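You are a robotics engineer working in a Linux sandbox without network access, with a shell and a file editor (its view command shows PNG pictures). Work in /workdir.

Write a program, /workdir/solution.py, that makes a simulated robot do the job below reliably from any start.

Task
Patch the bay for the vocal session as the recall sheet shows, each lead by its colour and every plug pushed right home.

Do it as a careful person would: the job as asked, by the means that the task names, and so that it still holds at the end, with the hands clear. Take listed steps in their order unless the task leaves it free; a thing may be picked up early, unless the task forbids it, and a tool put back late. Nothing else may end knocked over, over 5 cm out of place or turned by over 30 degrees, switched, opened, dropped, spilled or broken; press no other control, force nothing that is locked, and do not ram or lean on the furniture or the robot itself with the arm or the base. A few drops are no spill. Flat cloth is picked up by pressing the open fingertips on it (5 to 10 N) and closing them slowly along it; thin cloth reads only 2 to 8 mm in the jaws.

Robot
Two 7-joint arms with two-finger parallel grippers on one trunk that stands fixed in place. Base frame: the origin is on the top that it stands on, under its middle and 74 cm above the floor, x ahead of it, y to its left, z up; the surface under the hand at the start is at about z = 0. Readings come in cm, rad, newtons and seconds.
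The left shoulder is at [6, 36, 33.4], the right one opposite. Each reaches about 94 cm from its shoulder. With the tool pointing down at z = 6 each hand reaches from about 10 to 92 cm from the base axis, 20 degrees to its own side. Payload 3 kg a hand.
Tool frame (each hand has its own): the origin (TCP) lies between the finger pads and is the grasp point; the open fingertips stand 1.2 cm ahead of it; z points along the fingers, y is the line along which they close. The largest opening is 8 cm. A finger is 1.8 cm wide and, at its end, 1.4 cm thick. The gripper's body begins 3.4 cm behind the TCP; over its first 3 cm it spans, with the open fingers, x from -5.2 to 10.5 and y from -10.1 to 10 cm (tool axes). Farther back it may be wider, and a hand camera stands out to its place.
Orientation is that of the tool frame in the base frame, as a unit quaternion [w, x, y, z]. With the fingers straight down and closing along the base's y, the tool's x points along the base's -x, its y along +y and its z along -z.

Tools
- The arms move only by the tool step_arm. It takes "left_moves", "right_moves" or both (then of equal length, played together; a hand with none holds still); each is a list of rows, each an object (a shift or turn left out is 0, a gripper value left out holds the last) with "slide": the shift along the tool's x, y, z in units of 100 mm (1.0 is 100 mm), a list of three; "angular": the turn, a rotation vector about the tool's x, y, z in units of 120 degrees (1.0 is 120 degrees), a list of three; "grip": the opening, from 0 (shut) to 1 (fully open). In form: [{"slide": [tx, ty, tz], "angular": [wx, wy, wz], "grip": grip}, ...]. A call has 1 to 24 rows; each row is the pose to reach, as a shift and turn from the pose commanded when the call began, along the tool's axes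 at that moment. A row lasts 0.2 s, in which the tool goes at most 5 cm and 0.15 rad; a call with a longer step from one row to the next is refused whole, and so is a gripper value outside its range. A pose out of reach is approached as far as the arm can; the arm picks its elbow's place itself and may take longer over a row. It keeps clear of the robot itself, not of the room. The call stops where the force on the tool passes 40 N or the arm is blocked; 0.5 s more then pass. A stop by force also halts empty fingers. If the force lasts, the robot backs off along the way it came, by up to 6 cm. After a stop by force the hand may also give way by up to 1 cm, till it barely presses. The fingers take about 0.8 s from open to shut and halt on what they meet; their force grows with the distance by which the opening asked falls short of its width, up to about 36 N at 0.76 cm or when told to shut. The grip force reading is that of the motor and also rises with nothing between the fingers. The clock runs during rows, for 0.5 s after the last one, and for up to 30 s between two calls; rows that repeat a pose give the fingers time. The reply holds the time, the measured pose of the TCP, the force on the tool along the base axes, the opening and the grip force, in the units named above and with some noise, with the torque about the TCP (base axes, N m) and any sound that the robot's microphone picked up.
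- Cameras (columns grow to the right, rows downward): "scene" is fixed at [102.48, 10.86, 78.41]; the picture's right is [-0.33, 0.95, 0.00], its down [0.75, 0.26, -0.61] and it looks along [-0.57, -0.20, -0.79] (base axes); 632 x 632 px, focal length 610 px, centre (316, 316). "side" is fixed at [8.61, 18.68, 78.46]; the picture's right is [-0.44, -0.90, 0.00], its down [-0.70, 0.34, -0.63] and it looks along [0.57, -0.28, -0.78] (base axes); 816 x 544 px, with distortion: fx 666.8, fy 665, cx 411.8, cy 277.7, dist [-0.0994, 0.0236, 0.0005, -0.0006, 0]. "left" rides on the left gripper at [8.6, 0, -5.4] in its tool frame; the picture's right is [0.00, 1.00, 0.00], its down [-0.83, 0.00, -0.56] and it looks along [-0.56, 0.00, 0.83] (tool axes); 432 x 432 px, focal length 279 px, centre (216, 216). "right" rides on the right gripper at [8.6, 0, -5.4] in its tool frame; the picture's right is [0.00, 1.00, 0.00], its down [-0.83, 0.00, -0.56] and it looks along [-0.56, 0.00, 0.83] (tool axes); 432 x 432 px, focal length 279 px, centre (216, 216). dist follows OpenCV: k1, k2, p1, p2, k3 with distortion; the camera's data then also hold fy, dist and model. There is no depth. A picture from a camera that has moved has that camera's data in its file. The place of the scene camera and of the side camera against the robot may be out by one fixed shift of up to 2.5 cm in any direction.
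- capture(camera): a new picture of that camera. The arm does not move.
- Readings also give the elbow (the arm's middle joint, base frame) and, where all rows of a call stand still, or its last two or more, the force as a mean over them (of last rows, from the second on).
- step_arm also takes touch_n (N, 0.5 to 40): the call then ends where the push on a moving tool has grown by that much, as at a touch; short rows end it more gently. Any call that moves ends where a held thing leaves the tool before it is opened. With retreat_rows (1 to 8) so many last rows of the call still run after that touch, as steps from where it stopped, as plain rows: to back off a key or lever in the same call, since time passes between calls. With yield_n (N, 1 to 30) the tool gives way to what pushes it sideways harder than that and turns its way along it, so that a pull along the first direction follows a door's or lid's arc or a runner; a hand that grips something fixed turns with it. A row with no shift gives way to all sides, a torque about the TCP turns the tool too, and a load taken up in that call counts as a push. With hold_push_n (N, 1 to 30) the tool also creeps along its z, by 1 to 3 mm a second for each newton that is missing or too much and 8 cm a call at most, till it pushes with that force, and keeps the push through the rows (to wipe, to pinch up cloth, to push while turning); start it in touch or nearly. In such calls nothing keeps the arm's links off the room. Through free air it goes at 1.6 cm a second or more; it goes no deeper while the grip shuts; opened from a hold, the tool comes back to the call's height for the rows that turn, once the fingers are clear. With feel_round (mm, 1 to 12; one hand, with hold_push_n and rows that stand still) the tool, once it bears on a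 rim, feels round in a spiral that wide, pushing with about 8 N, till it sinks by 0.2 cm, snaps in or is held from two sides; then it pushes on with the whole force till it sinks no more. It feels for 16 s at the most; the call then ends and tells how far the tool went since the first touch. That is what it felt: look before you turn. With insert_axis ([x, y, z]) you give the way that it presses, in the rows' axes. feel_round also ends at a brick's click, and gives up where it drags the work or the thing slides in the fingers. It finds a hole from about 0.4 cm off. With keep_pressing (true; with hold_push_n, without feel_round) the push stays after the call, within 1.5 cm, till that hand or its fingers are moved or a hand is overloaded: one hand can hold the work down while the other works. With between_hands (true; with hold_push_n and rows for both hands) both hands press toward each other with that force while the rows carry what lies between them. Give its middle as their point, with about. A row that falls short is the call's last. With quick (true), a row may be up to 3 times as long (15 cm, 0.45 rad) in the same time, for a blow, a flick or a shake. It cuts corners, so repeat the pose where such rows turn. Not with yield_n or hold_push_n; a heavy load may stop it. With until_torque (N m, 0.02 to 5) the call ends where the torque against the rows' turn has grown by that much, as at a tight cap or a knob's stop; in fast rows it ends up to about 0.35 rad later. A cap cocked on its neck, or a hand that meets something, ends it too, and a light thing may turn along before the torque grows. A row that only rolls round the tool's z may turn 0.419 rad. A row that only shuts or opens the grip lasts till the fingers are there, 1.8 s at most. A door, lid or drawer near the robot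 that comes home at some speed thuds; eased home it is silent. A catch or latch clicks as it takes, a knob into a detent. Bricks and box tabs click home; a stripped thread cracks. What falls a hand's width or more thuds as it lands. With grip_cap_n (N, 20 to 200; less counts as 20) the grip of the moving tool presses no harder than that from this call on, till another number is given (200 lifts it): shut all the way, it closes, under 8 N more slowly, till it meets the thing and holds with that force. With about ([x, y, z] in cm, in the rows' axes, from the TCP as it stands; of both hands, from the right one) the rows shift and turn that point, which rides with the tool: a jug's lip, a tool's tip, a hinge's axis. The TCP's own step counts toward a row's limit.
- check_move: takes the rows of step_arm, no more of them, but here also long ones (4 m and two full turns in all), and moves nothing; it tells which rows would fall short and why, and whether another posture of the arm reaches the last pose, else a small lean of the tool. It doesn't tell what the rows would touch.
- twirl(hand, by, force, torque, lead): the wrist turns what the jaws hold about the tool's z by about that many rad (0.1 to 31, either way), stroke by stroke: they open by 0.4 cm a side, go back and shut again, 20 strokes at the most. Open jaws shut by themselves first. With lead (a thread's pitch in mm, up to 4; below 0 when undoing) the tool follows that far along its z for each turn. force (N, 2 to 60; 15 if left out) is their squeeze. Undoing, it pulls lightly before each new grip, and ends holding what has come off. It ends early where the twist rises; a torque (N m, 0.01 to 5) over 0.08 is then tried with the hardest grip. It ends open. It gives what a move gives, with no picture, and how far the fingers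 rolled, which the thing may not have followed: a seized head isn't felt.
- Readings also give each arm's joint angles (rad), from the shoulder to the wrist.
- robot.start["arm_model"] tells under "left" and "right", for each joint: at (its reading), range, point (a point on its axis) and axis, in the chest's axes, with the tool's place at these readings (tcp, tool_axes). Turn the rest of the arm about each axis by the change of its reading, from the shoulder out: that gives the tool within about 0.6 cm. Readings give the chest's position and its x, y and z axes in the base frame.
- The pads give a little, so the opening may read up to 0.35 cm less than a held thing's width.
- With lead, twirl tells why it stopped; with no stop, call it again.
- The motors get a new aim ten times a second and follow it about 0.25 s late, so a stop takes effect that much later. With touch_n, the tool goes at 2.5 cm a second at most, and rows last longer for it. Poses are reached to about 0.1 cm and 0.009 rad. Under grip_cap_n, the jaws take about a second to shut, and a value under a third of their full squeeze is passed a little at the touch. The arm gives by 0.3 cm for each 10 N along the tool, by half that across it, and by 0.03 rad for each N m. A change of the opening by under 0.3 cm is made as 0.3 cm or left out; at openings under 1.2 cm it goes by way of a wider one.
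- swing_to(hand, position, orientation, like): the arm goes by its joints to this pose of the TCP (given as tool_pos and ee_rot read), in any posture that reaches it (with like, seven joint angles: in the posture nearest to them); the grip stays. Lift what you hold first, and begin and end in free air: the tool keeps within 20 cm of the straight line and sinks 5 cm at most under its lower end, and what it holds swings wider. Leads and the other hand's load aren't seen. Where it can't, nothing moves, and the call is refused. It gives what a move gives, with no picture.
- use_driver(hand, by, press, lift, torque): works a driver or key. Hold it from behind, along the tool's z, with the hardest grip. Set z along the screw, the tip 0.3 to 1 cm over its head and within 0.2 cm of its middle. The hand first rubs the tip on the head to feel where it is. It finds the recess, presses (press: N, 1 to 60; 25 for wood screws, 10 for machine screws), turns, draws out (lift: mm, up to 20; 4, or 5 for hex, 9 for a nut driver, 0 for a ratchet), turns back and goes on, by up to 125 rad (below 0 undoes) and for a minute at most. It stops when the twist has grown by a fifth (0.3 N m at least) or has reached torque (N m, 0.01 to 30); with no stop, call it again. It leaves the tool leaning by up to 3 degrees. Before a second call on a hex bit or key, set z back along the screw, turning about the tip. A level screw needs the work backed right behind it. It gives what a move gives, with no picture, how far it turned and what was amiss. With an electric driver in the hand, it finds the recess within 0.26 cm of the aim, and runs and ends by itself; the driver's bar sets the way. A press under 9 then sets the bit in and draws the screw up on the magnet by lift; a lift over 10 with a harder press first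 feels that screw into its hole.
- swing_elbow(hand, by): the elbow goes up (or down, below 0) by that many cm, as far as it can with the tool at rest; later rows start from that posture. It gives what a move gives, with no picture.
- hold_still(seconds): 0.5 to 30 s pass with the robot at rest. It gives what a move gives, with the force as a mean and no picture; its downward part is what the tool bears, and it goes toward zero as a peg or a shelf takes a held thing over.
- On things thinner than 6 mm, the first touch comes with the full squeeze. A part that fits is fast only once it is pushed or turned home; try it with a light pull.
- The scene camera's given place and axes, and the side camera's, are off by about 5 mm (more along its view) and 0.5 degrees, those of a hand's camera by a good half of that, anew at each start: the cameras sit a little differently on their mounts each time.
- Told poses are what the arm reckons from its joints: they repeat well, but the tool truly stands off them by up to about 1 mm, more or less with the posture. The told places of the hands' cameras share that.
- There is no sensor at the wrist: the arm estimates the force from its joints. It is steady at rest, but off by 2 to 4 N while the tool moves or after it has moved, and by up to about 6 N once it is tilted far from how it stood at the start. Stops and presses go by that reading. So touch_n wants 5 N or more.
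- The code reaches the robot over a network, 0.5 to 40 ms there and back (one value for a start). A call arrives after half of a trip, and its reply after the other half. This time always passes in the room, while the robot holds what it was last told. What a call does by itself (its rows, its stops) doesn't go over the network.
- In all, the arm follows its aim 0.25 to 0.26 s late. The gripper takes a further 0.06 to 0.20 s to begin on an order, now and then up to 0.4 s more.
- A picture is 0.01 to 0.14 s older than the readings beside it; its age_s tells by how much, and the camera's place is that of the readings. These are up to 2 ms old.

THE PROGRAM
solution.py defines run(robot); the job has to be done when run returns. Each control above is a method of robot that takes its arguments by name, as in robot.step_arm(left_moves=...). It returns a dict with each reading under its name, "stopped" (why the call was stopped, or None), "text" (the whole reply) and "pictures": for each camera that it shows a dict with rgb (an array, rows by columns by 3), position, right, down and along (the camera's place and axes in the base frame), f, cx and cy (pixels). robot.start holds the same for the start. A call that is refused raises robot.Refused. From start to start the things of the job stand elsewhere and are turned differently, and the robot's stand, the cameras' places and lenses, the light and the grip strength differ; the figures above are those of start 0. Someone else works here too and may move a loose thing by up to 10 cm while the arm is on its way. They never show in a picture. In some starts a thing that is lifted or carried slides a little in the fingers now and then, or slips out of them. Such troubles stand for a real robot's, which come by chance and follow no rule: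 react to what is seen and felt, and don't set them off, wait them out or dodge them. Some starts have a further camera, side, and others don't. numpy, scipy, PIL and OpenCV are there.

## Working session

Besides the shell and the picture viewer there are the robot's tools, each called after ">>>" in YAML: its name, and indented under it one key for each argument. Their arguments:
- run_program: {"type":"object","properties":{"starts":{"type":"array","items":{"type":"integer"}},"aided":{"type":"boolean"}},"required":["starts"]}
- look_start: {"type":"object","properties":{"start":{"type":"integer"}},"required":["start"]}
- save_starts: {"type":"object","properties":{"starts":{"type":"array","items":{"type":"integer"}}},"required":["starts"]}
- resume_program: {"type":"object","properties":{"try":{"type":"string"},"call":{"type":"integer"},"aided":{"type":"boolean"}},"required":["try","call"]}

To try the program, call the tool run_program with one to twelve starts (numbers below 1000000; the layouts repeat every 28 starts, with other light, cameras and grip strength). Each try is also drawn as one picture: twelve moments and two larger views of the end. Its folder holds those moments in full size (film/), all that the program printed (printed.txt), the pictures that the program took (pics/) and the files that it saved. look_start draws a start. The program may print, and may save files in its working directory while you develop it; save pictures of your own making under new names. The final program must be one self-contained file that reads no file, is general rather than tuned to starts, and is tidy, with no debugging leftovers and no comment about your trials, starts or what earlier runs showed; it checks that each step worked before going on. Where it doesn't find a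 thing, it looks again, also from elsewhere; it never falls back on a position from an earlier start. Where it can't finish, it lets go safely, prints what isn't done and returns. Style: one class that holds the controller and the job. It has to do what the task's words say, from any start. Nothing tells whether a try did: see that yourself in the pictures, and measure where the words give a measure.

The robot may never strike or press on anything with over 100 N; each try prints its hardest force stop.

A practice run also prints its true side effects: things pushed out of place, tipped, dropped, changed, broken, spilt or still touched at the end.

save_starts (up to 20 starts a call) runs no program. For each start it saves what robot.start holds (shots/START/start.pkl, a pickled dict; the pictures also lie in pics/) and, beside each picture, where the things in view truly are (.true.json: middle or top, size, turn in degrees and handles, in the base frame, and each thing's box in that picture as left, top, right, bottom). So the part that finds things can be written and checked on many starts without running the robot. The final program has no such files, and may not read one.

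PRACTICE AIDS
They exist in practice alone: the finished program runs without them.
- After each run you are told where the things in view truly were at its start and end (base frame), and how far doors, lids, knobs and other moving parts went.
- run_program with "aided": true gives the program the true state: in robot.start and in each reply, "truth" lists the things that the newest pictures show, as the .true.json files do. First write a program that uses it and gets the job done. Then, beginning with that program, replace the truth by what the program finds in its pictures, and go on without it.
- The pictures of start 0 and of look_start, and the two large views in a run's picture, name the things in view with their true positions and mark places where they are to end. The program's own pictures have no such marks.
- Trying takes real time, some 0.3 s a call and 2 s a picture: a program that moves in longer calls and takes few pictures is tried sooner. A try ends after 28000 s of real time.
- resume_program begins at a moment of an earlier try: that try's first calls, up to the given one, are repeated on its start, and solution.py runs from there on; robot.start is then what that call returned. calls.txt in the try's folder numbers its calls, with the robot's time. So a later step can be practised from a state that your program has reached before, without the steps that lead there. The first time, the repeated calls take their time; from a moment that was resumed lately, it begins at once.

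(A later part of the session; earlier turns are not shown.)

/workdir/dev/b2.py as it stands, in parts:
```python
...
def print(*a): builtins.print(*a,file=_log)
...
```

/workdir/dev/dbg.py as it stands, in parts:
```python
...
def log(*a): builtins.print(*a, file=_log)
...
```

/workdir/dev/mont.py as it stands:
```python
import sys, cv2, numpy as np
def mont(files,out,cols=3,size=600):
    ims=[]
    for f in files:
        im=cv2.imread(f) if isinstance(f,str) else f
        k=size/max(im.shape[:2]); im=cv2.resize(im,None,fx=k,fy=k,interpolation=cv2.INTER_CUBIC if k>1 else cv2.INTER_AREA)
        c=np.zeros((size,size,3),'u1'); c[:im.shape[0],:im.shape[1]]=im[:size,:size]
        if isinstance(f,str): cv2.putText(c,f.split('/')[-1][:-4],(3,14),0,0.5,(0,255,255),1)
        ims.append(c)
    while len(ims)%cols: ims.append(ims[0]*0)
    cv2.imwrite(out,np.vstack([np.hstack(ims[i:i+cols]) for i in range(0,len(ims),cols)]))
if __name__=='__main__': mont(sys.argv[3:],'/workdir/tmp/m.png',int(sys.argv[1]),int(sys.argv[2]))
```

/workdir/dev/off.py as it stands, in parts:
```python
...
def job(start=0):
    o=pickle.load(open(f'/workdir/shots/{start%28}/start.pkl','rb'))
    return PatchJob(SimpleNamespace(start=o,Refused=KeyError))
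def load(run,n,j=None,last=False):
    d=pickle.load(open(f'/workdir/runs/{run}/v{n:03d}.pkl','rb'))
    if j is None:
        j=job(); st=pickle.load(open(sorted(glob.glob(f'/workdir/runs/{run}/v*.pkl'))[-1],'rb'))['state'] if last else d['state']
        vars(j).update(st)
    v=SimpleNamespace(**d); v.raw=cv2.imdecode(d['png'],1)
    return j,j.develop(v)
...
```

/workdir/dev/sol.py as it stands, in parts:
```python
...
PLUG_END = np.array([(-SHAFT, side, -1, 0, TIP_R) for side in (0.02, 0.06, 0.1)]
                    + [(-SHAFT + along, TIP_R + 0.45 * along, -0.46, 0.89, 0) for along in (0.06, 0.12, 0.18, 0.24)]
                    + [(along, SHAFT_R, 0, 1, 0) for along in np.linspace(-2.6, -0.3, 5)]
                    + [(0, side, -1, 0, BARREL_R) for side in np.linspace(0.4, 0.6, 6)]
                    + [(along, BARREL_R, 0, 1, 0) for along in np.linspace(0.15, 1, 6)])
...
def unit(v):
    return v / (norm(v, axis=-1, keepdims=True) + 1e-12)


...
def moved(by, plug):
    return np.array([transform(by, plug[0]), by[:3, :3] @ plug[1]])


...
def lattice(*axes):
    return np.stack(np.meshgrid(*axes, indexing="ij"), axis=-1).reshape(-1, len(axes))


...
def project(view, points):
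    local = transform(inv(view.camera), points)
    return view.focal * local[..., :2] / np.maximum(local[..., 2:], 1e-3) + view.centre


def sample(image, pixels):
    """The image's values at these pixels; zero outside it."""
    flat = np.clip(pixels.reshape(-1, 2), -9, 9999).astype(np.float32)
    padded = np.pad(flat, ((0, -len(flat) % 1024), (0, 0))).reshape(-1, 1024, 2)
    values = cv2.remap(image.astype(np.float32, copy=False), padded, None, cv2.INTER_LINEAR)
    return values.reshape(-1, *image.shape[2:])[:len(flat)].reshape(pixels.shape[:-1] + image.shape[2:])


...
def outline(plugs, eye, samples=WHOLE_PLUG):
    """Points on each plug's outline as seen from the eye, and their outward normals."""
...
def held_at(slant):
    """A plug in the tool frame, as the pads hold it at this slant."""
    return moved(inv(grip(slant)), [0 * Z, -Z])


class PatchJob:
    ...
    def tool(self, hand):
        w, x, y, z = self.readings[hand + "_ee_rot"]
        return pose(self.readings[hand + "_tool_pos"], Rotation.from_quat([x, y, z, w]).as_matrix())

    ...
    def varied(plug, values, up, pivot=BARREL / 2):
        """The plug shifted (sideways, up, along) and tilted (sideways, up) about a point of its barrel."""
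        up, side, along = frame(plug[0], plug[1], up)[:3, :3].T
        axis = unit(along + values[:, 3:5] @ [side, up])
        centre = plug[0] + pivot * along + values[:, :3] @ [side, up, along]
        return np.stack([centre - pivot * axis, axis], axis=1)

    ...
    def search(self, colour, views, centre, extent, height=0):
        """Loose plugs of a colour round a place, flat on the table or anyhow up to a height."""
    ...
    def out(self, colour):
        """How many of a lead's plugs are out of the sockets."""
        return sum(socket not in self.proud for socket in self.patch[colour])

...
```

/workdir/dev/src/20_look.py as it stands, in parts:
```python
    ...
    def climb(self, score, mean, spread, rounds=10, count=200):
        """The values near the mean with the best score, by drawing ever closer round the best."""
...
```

View /workdir/tmp/m.png

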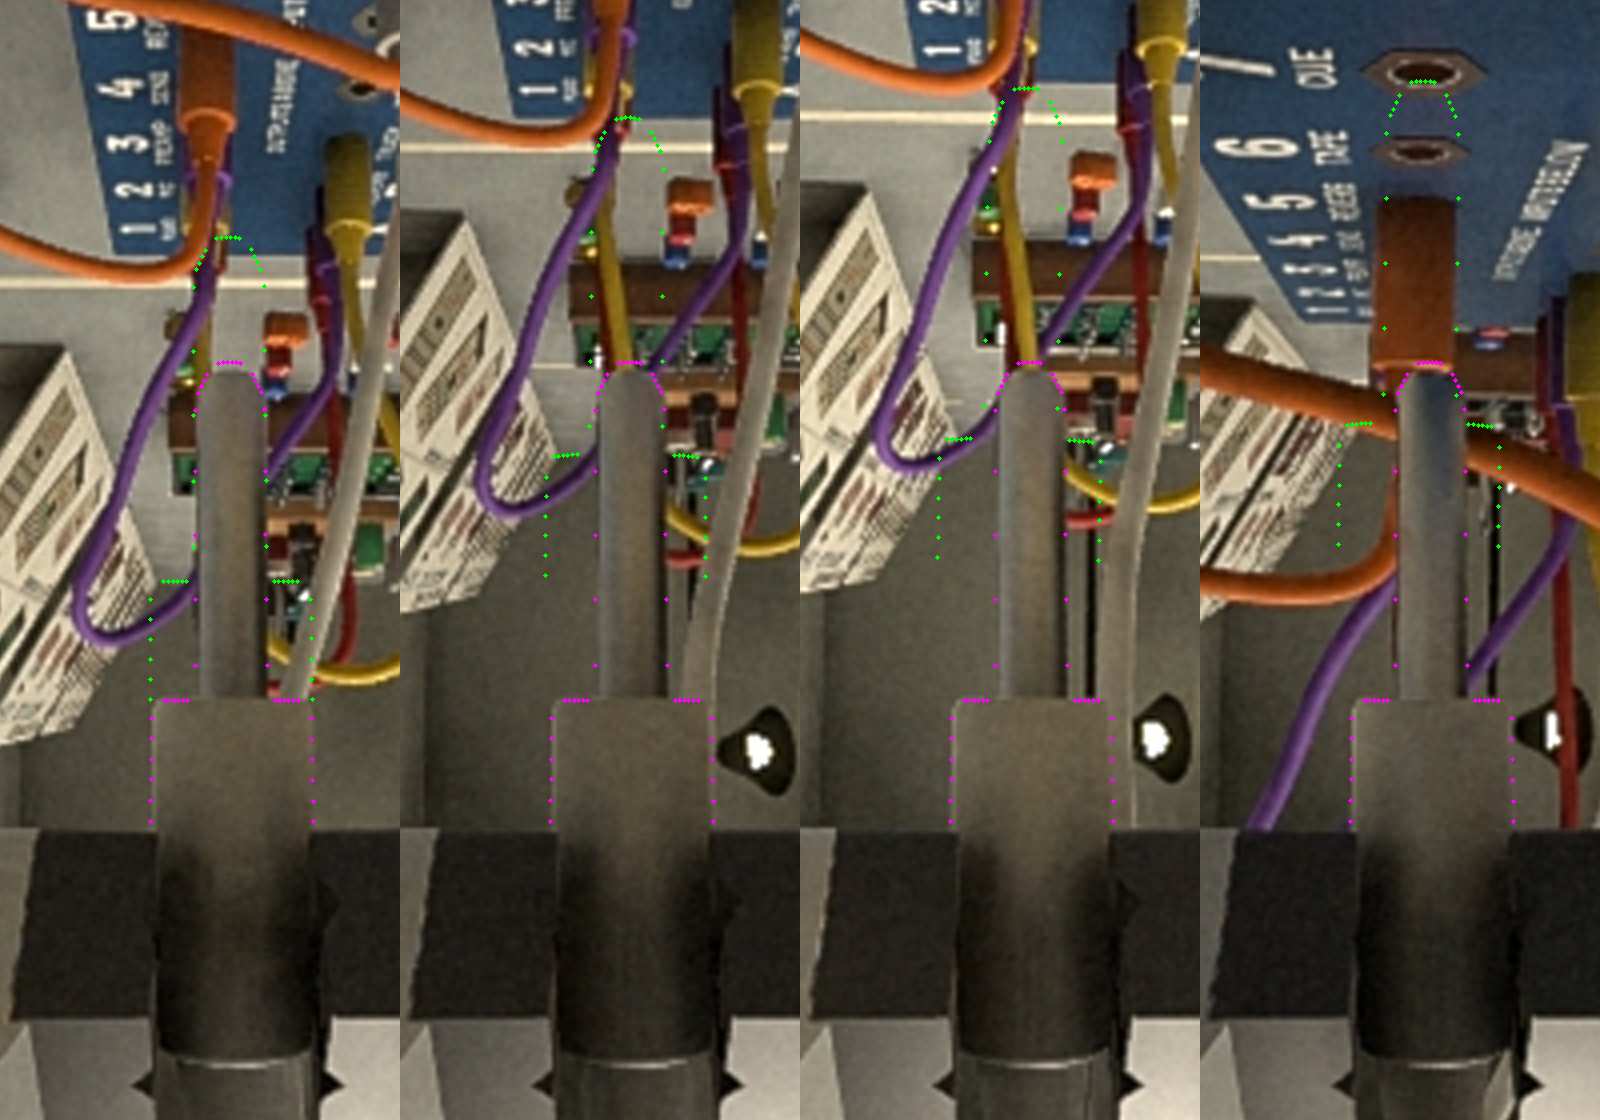

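```bash
cd /workdir/dev; cat > q2.py <<'E'
from off import *
import re,os
data=[]
for run in sorted(glob.glob('/workdir/runs/02[3-9]_start*')):
    if not os.path.exists(run+'/log.txt'): continue
    col=None
    for l in open(run+'/log.txt'):
        if l.startswith('> advance'): col=l.split()[2]
        m=re.match(r'< held v(\d+) p(-?\d+)\((.*?)\) -> p(-?\d+)\((.*?)\)',l)
        if m:
            f=lambda a,p:np.array([eval(p),[-np.sin(np.radians(float(a))),0,-np.cos(np.radians(float(a)))]])
            data.append(dict(run=run.split('/')[-1],n=int(m[1]),before=f(m[2],m[3]),after=f(m[4],m[5]),col=col))
print(len(data),Counter(d['col'] for d in data))
pickle.dump(data,open('/workdir/tmp/held2.pkl','wb'))
E
python3 q2.py; du -sh /workdir/runs; df -h /workdir | tail -1
```

```text
314 Counter({'white': 72, 'green': 53, 'purple': 50, 'yellow': 47, 'orange': 46, 'red': 46})
5.0G	/workdir/runs
/dev/vda        252G  6.6G   75G   9% /
```

```bash
cd /workdir/dev; sed -i "s/02\[3-9\]_start/02[0-9]_start/" q2.py; python3 q2.py; cat > q3.py <<'E'
from off import *
data=pickle.load(open('/workdir/tmp/held2.pkl','rb'))
sel=[x for x in data if x['col']=='white' or abs(x['after']-x['before']).max()>.12]
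j=job()
FACE=np.array([(a,0.12,1,0,0) for a in np.arange(-2.85,-.2,.1)]+[(a,0.5,1,0,0) for a in np.arange(.2,.85,.1)])
def parts(x,values):
    view=x['v']; e,side=moved(view.tool,x['before']),view.tool[:3,:3]@(X-Z)
    def contrast(S):
        points,normals=outline(j.varied(e,values,side,2.2),view.camera[:3,3],S)
        a,b=(sample(view.shades,project(view,points+w*normals)) for w in (-.04,.04))
        return np.log1p(norm(a-b,axis=2)/.15).mean(axis=1)
    return contrast(PLUG_END),contrast(FACE)
def est(x,ks,trust=.03):
    view=x['v']; e,side=moved(view.tool,x['before']),view.tool[:3,:3]@(X-Z)
    doubt=lambda v: np.log1p((v / [0.08, 0.1, 0.3, 0.02, 0.06]) ** 2) @ [0.03, 0.05 + trust, 0.03, 0.03, trust]
    grid = lattice([0], np.arange(-0.3, 0.31, 0.15), np.arange(-1.2, 1.2, 0.04), [0], np.arange(-0.48, 0.5, 0.04))
    a,b=parts(x,grid); out=[]
    for k in ks:
        def score(v):
            a,b=parts(x,v); return a-k*b-doubt(v)
        S=a-k*b-doubt(grid); g=grid[S.argmax()]
        v,s=j.climb(score,g,[0.04, 0.08, 0.04, 0.012, 0.04])
        far=abs(grid[:,2]-v[2])>.35
        out.append((moved(inv(view.tool),j.varied(e,v[None],side,2.2)[0]),s,S.max()-S[far].max()))
    return out
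if __name__=='__main__':
    R=[]; ks=(0,.7,1.5)
    for x in sel[int(sys.argv[1])::2]:
        d=pickle.load(open(f"/workdir/runs/{x['run']}/v{x['n']:03d}.pkl",'rb')); vars(j).update(d['state']); x['v']=load(x['run'],x['n'],j)[1]
        o=est(x,ks); del x['v']; R.append((x,o))
    pickle.dump(R,open('/workdir/tmp/q3_%s.pkl'%sys.argv[1],'wb'))
E
(OMP_NUM_THREADS=1 python3 q3.py 0 & OMP_NUM_THREADS=1 python3 q3.py 1; wait); cat > q4.py <<'E'
from off import *
R=sum((pickle.load(open('/workdir/tmp/q3_%d.pkl'%i,'rb')) for i in (0,1)),[])
hs=lambda h:'p%.0f(%.2f,%.2f)'%(np.degrees(np.arctan2(-h[1][0], -h[1][2])),h[0][0],h[0][2])
print(len(R))
M=np.array([[q[2] for q in o] for x,o in R]); print(np.percentile(M,[0,1,3,10,50],axis=0))
M=np.array([[q[1] for q in o] for x,o in R]); print(np.percentile(M,[0,1,3,10,50],axis=0))
for x,o in sorted(R,key=lambda r:(r[0]['run'],r[0]['n'])):
    tip=np.array([q[0][0]-3*q[0][1] for q in o])
    if np.ptp(tip,axis=0).max()>.4 or o[2][2]<.25: print(x['run'],x['n'],x['col'],hs(x['before']),'|',' '.join('%s %.2f/%.2f'%(hs(q[0]),q[1],q[2]) for q in o))
E
python3 q4.py
```

```text
314 Counter({'white': 72, 'green': 53, 'purple': 50, 'yellow': 47, 'orange': 46, 'red': 46})
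88
[[0.   0.   0.05]
 [0.03 0.01 0.06]
 [0.06 0.02 0.08]
 [0.1  0.12 0.18]
 [0.46 0.51 0.58]]
[[0.77 0.5  0.15]
 [0.78 0.6  0.17]
 [1.01 0.66 0.37]
 [1.09 0.86 0.65]
 [1.7  1.54 1.34]]
024_start23 34 yellow p44(0.78,2.57) | p34(-0.01,2.31) 0.77/0.00 p23(-0.68,2.19) 0.64/0.03 p23(-0.67,2.19) 0.38/0.10
024_start23 221 white p44(0.95,2.22) | p34(0.44,2.24) 1.04/0.20 p34(0.44,2.24) 0.77/0.21 p35(0.47,2.23) 0.46/0.21
024_start23 222 white p34(0.44,2.24) | p36(0.03,1.47) 1.00/0.09 p19(-0.57,1.76) 0.62/0.09 p19(-0.58,1.75) 0.15/0.08
024_start23 223 white p19(-0.58,1.76) | p-1(-1.45,1.51) 1.01/0.08 p7(-1.04,1.89) 0.50/0.00 p24(-0.01,2.76) 0.17/0.15
024_start23 224 white p-1(-1.45,1.52) | p-3(-1.53,2.13) 1.19/0.15 p-3(-1.54,2.14) 0.80/0.09 p-28(-2.46,1.16) 0.60/0.15
026_start17 72 white p44(0.99,2.18) | p44(1.03,2.24) 1.02/0.08 p45(1.07,2.23) 0.87/0.13 p45(1.07,2.23) 0.71/0.19
026_start22 68 white p44(1.00,2.20) | p43(0.98,2.25) 1.04/0.18 p43(0.98,2.25) 0.93/0.20 p43(0.98,2.25) 0.82/0.22
026_start23 66 white p44(0.97,2.21) | p51(1.87,2.77) 1.23/0.11 p43(0.95,2.27) 0.95/0.01 p43(0.95,2.27) 0.77/0.05
026_start23 67 white p51(1.87,2.77) | p51(2.70,3.45) 1.24/0.16 p44(0.91,2.34) 0.84/0.01 p44(0.91,2.34) 0.69/0.12
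026_start23 68 white p51(2.70,3.44) | p55(2.90,3.41) 1.30/0.12 p50(2.76,3.56) 0.82/0.06 p23(1.46,3.76) 0.48/0.06
026_start23 69 white p55(2.90,3.41) | p54(3.22,3.69) 1.43/0.10 p53(2.94,3.53) 0.82/0.04 p67(2.26,2.37) 0.36/0.07
026_start26 138 white p44(0.99,2.21) | p43(0.97,2.20) 1.17/0.16 p43(0.97,2.20) 1.00/0.21 p43(0.97,2.20) 0.80/0.24
026_start4 67 white p44(1.01,2.19) | p45(1.06,2.16) 0.79/0.07 p45(1.06,2.17) 0.67/0.09 p45(1.06,2.17) 0.53/0.13
```

```bash
cd /workdir/dev; cat > q5.py <<'E'
from off import *
data=pickle.load(open('/workdir/tmp/held2.pkl','rb'))
R=sum((pickle.load(open('/workdir/tmp/q3_%d.pkl'%i,'rb')) for i in (0,1)),[])
sel=[x for x,o in R if o[2][2]<.45 and x['run']!='024_start23']
j=job()
FACE=np.array([(a,0.12,1,0,0) for a in np.arange(-2.85,-.2,.1)]+[(a,0.5,1,0,0) for a in np.arange(.2,.85,.1)])
grid = lattice([0], np.arange(-0.3, 0.31, 0.15), np.arange(-1.2, 1.2, 0.04), [0], np.arange(-0.48, 0.5, 0.04))
O=[]
for x in sel:
    d=pickle.load(open(f"/workdir/runs/{x['run']}/v{x['n']:03d}.pkl",'rb')); vars(j).update(d['state']); view=load(x['run'],x['n'],j)[1]
    if x['run']=='026_start23' and 66<=x['n']<=69: x['before']=held_at(44)
    e,side=moved(view.tool,x['before']),view.tool[:3,:3]@(X-Z)
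    P=j.varied(e,grid,side,2.2)
    def con(S,lo,hi):
        points,normals=outline(P,view.camera[:3,3],S)
        a,b=(sample(view.shades,project(view,points+w*normals)) for w in (lo,hi))
        return norm(a-b,axis=2).astype('f2')
    O.append((x,con(PLUG_END,-.04,.04),con(PLUG_END,-.14,-.06),con(FACE,-.04,.04)))
pickle.dump((grid,O),open('/workdir/tmp/q5.pkl','wb')); print(len(O))
E
python3 q5.py; cat > q6.py <<'E'
from off import *
grid,O=pickle.load(open('/workdir/tmp/q5.pkl','rb'))
doubt=np.log1p((grid / [0.08, 0.1, 0.3, 0.02, 0.06]) ** 2) @ [0.03, 0.08, 0.03, 0.03, .03]
near=(abs(grid[:,2])<.3)&(abs(grid[:,4])<.1)
fs={'log.15':lambda d:np.log1p(d/.15),'log.05':lambda d:.66*np.log1p(d/.05),'tanh.2':lambda d:1.5*np.tanh(d/.2),'tanh.4':lambda d:1.7*np.tanh(d/.4)}
for name,f in fs.items():
    T=[[f(a.astype('f4')).mean(1) for a in o[1:]] for o in O]
    for k1,k2 in ((0,0),(0,1.5),(0,2.5),(.5,0),(1,0),(.5,.7),(.5,1.5),(1,1)):
        m=[]
        for a,b,c in T:
            S=a-k1*b-k2*c-doubt; m.append(S[near].max()-S[~near].max())
        print(name,k1,k2,np.sort(m)[:8],np.median(m).round(2))
E
python3 q6.py
```

```text
20
log.15 0 0 [-0.1  -0.06 -0.03 -0.02 -0.01 -0.    0.    0.02] 0.05
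log.15 0 1.5 [-0.1  -0.01 -0.01  0.    0.02  0.04  0.06  0.07] 0.09
log.15 0 2.5 [-0.11 -0.02 -0.01  0.    0.06  0.07  0.08  0.08] 0.11
log.15 0.5 0 [-0.12 -0.01  0.06  0.06  0.08  0.08  0.08  0.08] 0.1
log.15 1 0 [-0.12  0.04  0.05  0.08  0.12  0.13  0.13  0.14] 0.17
log.15 0.5 0.7 [-0.12 -0.01  0.06  0.07  0.08  0.08  0.1   0.11] 0.15
log.15 0.5 1.5 [-0.12 -0.01  0.04  0.06  0.08  0.11  0.12  0.13] 0.15
log.15 1 1 [-0.12  0.01  0.05  0.07  0.12  0.14  0.14  0.16] 0.17
log.05 0 0 [-0.04 -0.04 -0.01 -0.01 -0.    0.    0.01  0.02] 0.07
log.05 0 1.5 [-0.08 -0.01 -0.    0.01  0.05  0.06  0.08  0.09] 0.09
log.05 0 2.5 [-0.1  -0.02 -0.01 -0.01  0.05  0.07  0.09  0.1 ] 0.11
log.05 0.5 0 [-0.1  -0.01  0.08  0.08  0.08  0.08  0.09  0.1 ] 0.11
log.05 1 0 [-0.08  0.03  0.04  0.08  0.11  0.11  0.13  0.14] 0.17
log.05 0.5 0.7 [-0.11  0.01  0.06  0.07  0.1   0.11  0.11  0.11] 0.14
log.05 0.5 1.5 [-0.11  0.01  0.03  0.05  0.08  0.12  0.13  0.13] 0.15
log.05 1 1 [-0.09 -0.    0.05  0.07  0.11  0.13  0.14  0.15] 0.17
tanh.2 0 0 [0.   0.01 0.02 0.03 0.03 0.04 0.05 0.05] 0.08
tanh.2 0 1.5 [-0.04 -0.    0.01  0.02  0.06  0.09  0.09  0.09] 0.11
tanh.2 0 2.5 [-0.07 -0.01  0.01  0.01  0.02  0.06  0.06  0.07] 0.09
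tanh.2 0.5 0 [-0.05 -0.    0.08  0.09  0.1   0.11  0.11  0.11] 0.12
tanh.2 1 0 [-0.09  0.01  0.05  0.08  0.11  0.12  0.13  0.14] 0.15
tanh.2 0.5 0.7 [-0.06  0.    0.08  0.08  0.1   0.1   0.12  0.14] 0.15
tanh.2 0.5 1.5 [-0.06  0.    0.05  0.08  0.09  0.12  0.13  0.13] 0.13
tanh.2 1 1 [-0.09  0.01  0.02  0.08  0.1   0.11  0.12  0.13] 0.14
tanh.4 0 0 [-0.05 -0.01 -0.01 -0.01  0.    0.01  0.01  0.02] 0.08
tanh.4 0 1.5 [-0.05 -0.01 -0.01  0.01  0.04  0.05  0.07  0.09] 0.11
tanh.4 0 2.5 [-0.08 -0.01 -0.    0.01  0.06  0.07  0.07  0.11] 0.12
tanh.4 0.5 0 [-0.09 -0.02  0.05  0.07  0.08  0.08  0.09  0.1 ] 0.12
tanh.4 1 0 [-0.08  0.03  0.05  0.08  0.1   0.14  0.15  0.16] 0.18
tanh.4 0.5 0.7 [-0.09 -0.01  0.07  0.07  0.07  0.1   0.1   0.11] 0.15
tanh.4 0.5 1.5 [-0.09  0.    0.05  0.07  0.09  0.09  0.14  0.14] 0.16
tanh.4 1 1 [-0.08  0.03  0.04  0.08  0.13  0.16  0.17  0.17] 0.19
```

```bash
cd /workdir/dev; cat > q6.py <<'E'
from off import *
grid,O=pickle.load(open('/workdir/tmp/q5.pkl','rb'))
doubt=np.log1p((grid / [0.08, 0.1, 0.3, 0.02, 0.06]) ** 2) @ [0.03, 0.08, 0.03, 0.03, .03]
fs={'l':lambda d:np.log1p(d/.15),'t':lambda d:1.7*np.tanh(d/.4)}
for o in O:
    s=''
    for name,k1,k2 in (('l',0,0),('l',1,0),('l',.7,1),('t',.7,1)):
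        a,b,c=[fs[name](a.astype('f4')).mean(1) for a in o[1:]]
        S=a-k1*b-k2*c-doubt; g=grid[S.argmax()]; far=abs(grid[:,2]-g[2])>.45
        s+=' | %5.2f %5.2f m%.2f'%(g[2],g[4],S.max()-S[far].max())
    print(o[0]['run'][:3],o[0]['run'][9:].ljust(2),str(o[0]['n']).ljust(3),o[0]['col'][0],s)
E
python3 q6.py
```

```text
026 14 63  w  | -0.04 -0.04 m0.42 |  0.00  0.04 m0.37 |  0.00  0.04 m0.55 |  0.04 -0.00 m0.54
026 16 46  p  |  0.00 -0.16 m0.10 |  0.04  0.04 m0.24 |  0.04  0.04 m0.33 |  0.04 -0.04 m0.33
026 16 73  w  |  0.00 -0.00 m0.14 |  0.00 -0.00 m0.52 |  0.00 -0.00 m0.53 |  0.00 -0.00 m0.51
026 17 72  w  | -0.08 -0.00 m0.08 | -0.08 -0.00 m0.33 | -0.08 -0.00 m0.37 | -0.08 -0.00 m0.35
026 22 68  w  |  0.00 -0.00 m0.19 |  0.00  0.04 m0.32 |  0.00  0.04 m0.41 |  0.00  0.04 m0.41
026 23 67  w  |  0.00 -0.20 m0.03 |  0.00  0.04 m0.16 |  0.00  0.04 m0.27 |  0.00  0.04 m0.32
026 23 69  w  | -0.04 -0.00 m0.34 |  0.00  0.08 m0.38 |  0.00  0.08 m0.43 |  0.00  0.08 m0.43
026 24 68  w  | -0.12 -0.08 m0.30 |  0.04 -0.00 m0.32 |  0.04 -0.00 m0.40 |  0.04 -0.00 m0.44
026 26 137 w  |  0.04 -0.04 m0.10 |  0.04 -0.00 m0.47 |  0.04 -0.00 m0.48 |  0.04 -0.00 m0.50
026 4  67  w  |  0.04 -0.08 m0.07 |  0.04  0.04 m0.26 |  0.04  0.04 m0.29 |  0.04  0.04 m0.30
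026 9  62  w  | -0.08 -0.12 m0.03 | -0.08  0.04 m0.34 | -0.08  0.04 m0.49 | -0.08  0.04 m0.45
026 14 62  w  | -0.04 -0.00 m0.11 |  0.00 -0.00 m0.40 | -0.04 -0.00 m0.39 | -0.04 -0.00 m0.43
026 16 74  w  |  0.04 -0.00 m0.38 |  0.04 -0.00 m0.64 |  0.04 -0.00 m0.67 |  0.04 -0.00 m0.63
026 17 73  w  | -0.04  0.04 m0.43 |  0.00 -0.00 m0.39 | -0.04  0.04 m0.50 |  0.00 -0.00 m0.45
026 22 69  w  | -0.08  0.12 m0.13 |  0.04  0.08 m0.26 |  0.04  0.04 m0.36 |  0.04  0.04 m0.36
026 23 66  w  | -1.00 -0.12 m0.10 |  0.00  0.04 m0.22 |  0.00  0.04 m0.20 |  0.00  0.04 m0.23
026 23 68  w  |  0.00  0.04 m0.21 |  0.00  0.04 m0.49 |  0.00  0.04 m0.50 |  0.00  0.04 m0.47
026 24 67  w  |  0.00 -0.04 m0.04 |  0.00 -0.00 m0.32 |  0.00 -0.00 m0.42 |  0.00 -0.00 m0.45
026 26 138 w  |  0.00 -0.00 m0.16 |  0.04 -0.00 m0.40 |  0.04 -0.00 m0.40 |  0.04 -0.00 m0.40
026 9  63  w  | -0.04  0.12 m0.07 | -0.04  0.12 m0.27 | -0.04  0.12 m0.33 | -0.04  0.16 m0.33
```

```bash
cd /workdir/dev; cp -r src /workdir/tmp/src026; cat > q7.py <<'E'
from hf import *
FACE=np.array([(a,0.12,1,0,0) for a in np.arange(-2.85,-.2,.1)]+[(a,0.5,1,0,0) for a in np.arange(.2,.85,.1)])
def est2(x,k1,k2,trust=.03,deep=(-.14,-.06)):
    view=x['v']; e,side=moved(view.tool,x['before']),view.tool[:3,:3]@(X-Z)
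    def score(v):
        P=j.varied(e,v,side,2.2)
        def con(S,lo,hi):
            points,normals=outline(P,view.camera[:3,3],S)
            a,b=(sample(view.shades,project(view,points+w*normals)) for w in (lo,hi))
            return np.log1p(norm(a-b,axis=2)/.15).mean(axis=1)
        s=con(PLUG_END,-.04,.04)-np.log1p((v / [0.08, 0.1, 0.3, 0.02, 0.06]) ** 2) @ [0.03, 0.05 + trust, 0.03, 0.03, trust]
        if k1: s-=k1*con(PLUG_END,*deep)
        if k2: s-=k2*con(FACE,-.04,.04)
        return s
    grid = lattice([0], np.arange(-0.3, 0.31, 0.15), np.arange(-1.2, 1.2, 0.04), [0], np.arange(-0.48, 0.5, 0.04))
    v,s=j.climb(score,grid[score(grid).argmax()],[0.04, 0.08, 0.04, 0.012, 0.04])
    return j.varied(e,v[None],side,2.2)[0],s
def ev(name,*a,**k):
    E=[];t=time.time()
    for x in sel:
        p,s=est2(x,*a,**k); f=unit(x['v'].tool[:3,0]*[1,1,0])
        true=f@x['t']['centre']+3.4*np.sin(np.radians(x['t']['tilt']))
        E.append((x['t']['tilt'],np.degrees(np.arccos(p[1,2])),np.degrees(np.arcsin(p[1]@f)),true-f@(p[0]-3*p[1])))
    E=np.array(E); big=E[:,0]>=5; er=E[:,1]-E[:,0]; z=E[:,0]<=1
    print(name,'big: med %.1f mad %.1f n>5: %d/%d'%(np.median(er[big]),np.median(abs(er[big])),(abs(er[big])>5).sum(),big.sum()),'| zero: bias %.1f mad %.1f n>4 %d n>7 %d/%d'%(np.median(E[z,2]),np.median(abs(er[~big])),(abs(er[~big])>4).sum(),(abs(er[~big])>7).sum(),(~big).sum()),'tip mean %.2f sd %.2f n>.4 %d/%d; big mad %.2f'%(E[z,3].mean(),E[z,3].std(),(abs(E[z,3])>.4).sum(),z.sum(),np.median(abs(E[big,3]))),'%.2fs'%((time.time()-t)/len(sel)),flush=True)
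if sys.argv[1]=='0':
    ev('0,0',0,0); ev('.7,1',.7,1)
else:
    ev('1,0',1,0); ev('.8,0 deeper',.8,0,deep=(-.2,-.12))
E
(OMP_NUM_THREADS=1 python3 q7.py 0 & OMP_NUM_THREADS=1 python3 q7.py 1; wait)
```

```text
0,0 big: med -2.2 mad 3.1 n>5: 11/29 | zero: bias -0.3 mad 0.7 n>4 0 n>7 0/137 tip mean 0.03 sd 0.12 n>.4 1/116; big mad 0.22 0.12s
1,0 big: med -2.2 mad 3.1 n>5: 11/29 | zero: bias -0.1 mad 0.5 n>4 5 n>7 5/137 tip mean 0.09 sd 0.25 n>.4 4/116; big mad 0.59 0.25s
.8,0 deeper big: med -3.5 mad 3.5 n>5: 11/29 | zero: bias -0.2 mad 0.6 n>4 0 n>7 0/137 tip mean 0.05 sd 0.11 n>.4 1/116; big mad 0.39 0.25s
.7,1 big: med -3.6 mad 3.6 n>5: 10/29 | zero: bias -0.2 mad 0.6 n>4 2 n>7 2/137 tip mean 0.08 sd 0.16 n>.4 3/116; big mad 0.45 0.41s
```

```bash
cd /workdir/dev; sed -i 's/con(PLUG_END,-.14,-.06)/con(PLUG_END,-.22,-.14)/' q5.py; python3 q5.py; sed -i "s/(('l',0,0),('l',1,0),('l',.7,1),('t',.7,1))/(('l',.5,0),('l',.8,0),('l',1.2,0),('l',.6,1))/" q6.py; python3 q6.py; python3 - <<'E'
s=open('q7.py').read()
s=s[:s.index("if sys.argv[1]")]+"""
D=(-.22,-.14)
if sys.argv[1]=='0':
    ev('.5',.5,0,deep=D); ev('1.2',1.2,0,deep=D)
else:
    ev('.8',.8,0,deep=D); ev('.8 trust .02',.8,0,trust=.02,deep=D)
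"""
open('q7.py','w').write(s)
E
(OMP_NUM_THREADS=1 python3 q7.py 0 & OMP_NUM_THREADS=1 python3 q7.py 1; wait)
```

```text
20
026 14 63  w  |  0.00 -0.00 m0.53 |  0.00 -0.00 m0.61 |  0.00 -0.00 m0.65 |  0.00 -0.00 m0.68
026 16 46  p  |  0.00 -0.12 m0.35 |  0.00 -0.12 m0.50 |  0.00 -0.12 m0.65 |  0.00 -0.12 m0.61
026 16 73  w  |  0.00 -0.00 m0.36 |  0.00 -0.00 m0.45 |  0.00 -0.00 m0.55 |  0.00 -0.00 m0.47
026 17 72  w  | -0.08 -0.00 m0.24 | -0.08 -0.00 m0.31 | -0.08 -0.00 m0.37 | -0.08 -0.00 m0.34
026 22 68  w  |  0.00 -0.00 m0.37 |  0.00 -0.00 m0.43 |  0.00 -0.00 m0.47 |  0.00 -0.00 m0.47
026 23 67  w  |  0.00  0.04 m0.13 |  0.00  0.04 m0.20 |  0.00  0.04 m0.29 |  0.00  0.04 m0.30
026 23 69  w  |  0.00 -0.00 m0.45 |  0.00 -0.00 m0.46 |  0.00  0.04 m0.52 |  0.00 -0.00 m0.50
026 24 68  w  |  0.00 -0.00 m0.30 |  0.00 -0.00 m0.38 |  0.00 -0.00 m0.49 |  0.00 -0.00 m0.49
026 26 137 w  |  0.04 -0.04 m0.34 |  0.04 -0.04 m0.45 |  0.04 -0.00 m0.48 |  0.04 -0.00 m0.49
026 4  67  w  |  0.04  0.04 m0.26 |  0.04  0.04 m0.33 |  0.04  0.04 m0.31 |  0.04  0.04 m0.33
026 9  62  w  | -0.08 -0.00 m0.29 | -0.08 -0.00 m0.38 | -0.12  0.04 m0.45 | -0.08 -0.00 m0.50
026 14 62  w  | -0.04 -0.00 m0.33 | -0.04 -0.00 m0.42 | -0.04 -0.00 m0.54 | -0.04 -0.00 m0.43
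026 16 74  w  |  0.04 -0.00 m0.48 |  0.04 -0.00 m0.54 |  0.00 -0.00 m0.63 |  0.04 -0.00 m0.58
026 17 73  w  | -0.04  0.04 m0.55 | -0.04  0.04 m0.61 | -0.04  0.04 m0.69 | -0.04  0.04 m0.65
026 22 69  w  |  0.04  0.04 m0.20 |  0.04  0.04 m0.24 |  0.04  0.04 m0.30 |  0.04  0.04 m0.33
026 23 66  w  |  0.00  0.04 m0.08 |  0.00  0.04 m0.12 |  0.00  0.04 m0.17 |  0.00  0.04 m0.12
026 23 68  w  |  0.00  0.04 m0.36 |  0.00  0.04 m0.45 |  0.00  0.04 m0.47 | -0.04  0.04 m0.52
026 24 67  w  | -0.04 -0.00 m0.28 | -0.04 -0.00 m0.41 | -0.04 -0.00 m0.48 |  0.00 -0.00 m0.43
026 26 138 w  |  0.00 -0.00 m0.31 |  0.00 -0.00 m0.37 |  0.00 -0.00 m0.42 |  0.00 -0.00 m0.45
026 9  63  w  | -0.04  0.12 m0.21 | -0.04  0.12 m0.29 | -0.04  0.12 m0.40 | -0.04  0.12 m0.37
.5 big: med -2.5 mad 4.0 n>5: 13/29 | zero: bias -0.3 mad 0.6 n>4 0 n>7 0/137 tip mean 0.04 sd 0.11 n>.4 1/116; big mad 0.28 0.24s
.8 big: med -3.0 mad 3.9 n>5: 11/29 | zero: bias -0.2 mad 0.6 n>4 0 n>7 0/137 tip mean 0.04 sd 0.11 n>.4 1/116; big mad 0.35 0.24s
1.2 big: med -3.3 mad 3.7 n>5: 12/29 | zero: bias -0.1 mad 0.6 n>4 0 n>7 0/137 tip mean 0.05 sd 0.11 n>.4 0/116; big mad 0.38 0.23s
.8 trust .02 big: med -1.6 mad 3.1 n>5: 11/29 | zero: bias -0.2 mad 0.6 n>4 0 n>7 0/137 tip mean 0.04 sd 0.12 n>.4 1/116; big mad 0.27 0.24s
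```

```bash
cd /workdir/dev; cat > ps.py <<'E'
import glob,re,sys
from collections import Counter
C=Counter()
for run in sorted(glob.glob('/workdir/runs/%s_start*/log.txt'%sys.argv[1])):
    seq=[];col=''
    def flush():
        global seq
        if seq:
            C[len(seq),seq[-1].endswith('S')]+=1
            if len(seq)>3 or not seq[-1].endswith('S'): print(run.split('/')[-2],col,' '.join(seq))
        seq=[]
    raw=False
    for l in open(run):
        if l.startswith('> advance'): flush(); col=l.split()[2][:3]
        if l.startswith('> reseat') or l.startswith('> replug'): col+=' '+l.split()[1]
        if l.startswith('   raw'): raw=True; continue
        if raw:
            raw=False; m=re.search(r'\(([^)]*)\) F',l)
            seq.append(m[1].split(',')[2]+('s' if 'sank' in l else '')+('S' if 'snap' in l else ''))
    flush()
print(sorted(C.items()))
E
python3 ps.py '02[3-6]'
```

```text
024_start23 whi 10.17s 10.08s 10.18 10.03s 9.37s 8.36s 7.59sS
024_start23 yel 8.52s 7.65s 7.74s 7.40sS
024_start23 whi 7.62
026_start17 pur 8.50s 8.38s 7.82s 7.64s 7.68s 7.69s
026_start17 pur reseat 7.84s 7.76s 7.89s 7.75s 7.73s 7.64s
026_start23 whi 9.79 9.65
026_start26 gre 8.72s 6.54s 6.51s 6.51s
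026_start26 whi reseat 7.65s 7.62s 7.54s 7.71s 7.69s 7.78s
026_start9 gre 9.25s 9.09 7.04s 7.47s 7.64s 7.82s
026_start9 gre reseat 7.96s 7.94s 7.89s 7.83s 7.74s 7.80s
[((1, False), 1), ((2, False), 1), ((2, True), 121), ((3, True), 20), ((4, False), 1), ((4, True), 1), ((6, False), 5), ((7, True), 1)]
```

```bash
cd /workdir/runs; ls -d */ | sed 's/_start.*//' | uniq -c | tr '\n' ' '; echo; grep -H "failed:" 01[5-9]_*/log.txt 02*/log.txt | sed 's/\/log.txt:! */ /' | cut -c1-90 | awk '{k=$1; if(c[k]++<2) print}' | head -70
```

```text
      1 003       1 004       1 005       1 006       4 008       1 009       1 010       4 011       4 012       1 013      12 014       4 015       4 016       8 017      12 018       8 019       1 020       1 021       1 022       1 023       1 024       1 025      10 026 
015_start15 insert failed: the plug would not go home
015_start15 advance failed: the plug would not go home
015_start25 release failed: the arm fell short
015_start25 advance failed: the arm fell short
015_start5 insert failed: the plug would not go home
015_start5 advance failed: the plug would not go home
015_start6 pick failed: no free way for the arm
015_start6 advance failed: no free way for the arm
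016_start10 insert failed: the plug would not go home
016_start10 release failed: stopped in row 13 (right hand): the force on the tool passed i
016_start15 advance failed: the fingers met something on the way to the plug
016_start15 confirm failed: the plug is no longer where it was seen
016_start25 insert failed: the plug would not go home
016_start25 insert failed: the plug would not go home
016_start6 release failed: the arm fell short
016_start6 relay failed: the fingers met something on the way to the plug
017_start13 release failed: the arm fell short
017_start13 confirm failed: the plug is no longer where it was seen
017_start15 insert failed: no plug is in the fingers
017_start25 release failed: the arm fell short
017_start25 insert failed: the plug would not go home
017_start3 advance failed: the fingers met something on the way to the plug
017_start3 advance failed: the fingers met something on the way to the plug
017_start5 insert failed: the plug did not find its socket
017_start5 confirm failed: the plug is no longer where it was seen
017_start7 carry failed: stopped in row 10 (right hand): the held thing left the tool; the
017_start7 make_room failed: no hand can take its plug
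018_start12 release failed: the arm fell short
018_start13 release failed: the arm fell short
018_start13 reach failed: no free way for the arm
018_start22 reach failed: no free way for the arm
018_start22 insert failed: the plug would not go home
018_start23 insert failed: no plug is in the fingers
018_start26 insert failed: no plug is in the fingers
018_start26 advance failed: the fingers met something on the way to the plug
018_start3 insert failed: the plug would not go home
018_start4 relay failed: the fingers met something on the way to the plug
018_start4 advance failed: the arm fell short
018_start5 insert failed: the plug would not go home
018_start7 relay failed: no plug is in the fingers
019_start23 insert failed: no plug is in the fingers
019_start23 relay failed: the fingers met something on the way to the plug
019_start26 advance failed: the yellow lead was not found
019_start26 advance failed: the yellow lead was not found
019_start4 insert failed: no plug is in the fingers
019_start4 advance failed: the arm fell short
024_start23 relay failed: no plug is in the fingers
024_start23 advance failed: no plug is in the fingers
026_start17 insert failed: the plug would not go home
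026_start17 reseat failed: the plug would not go home
026_start23 insert failed: no plug is in the fingers
026_start23 confirm failed: the plug is no longer where it was seen
026_start26 carry failed: the plug cannot be set in as it is held
026_start26 advance failed: no plug is in the fingers
026_start9 insert failed: the plug would not go home
026_start9 reseat failed: the plug would not go home
```

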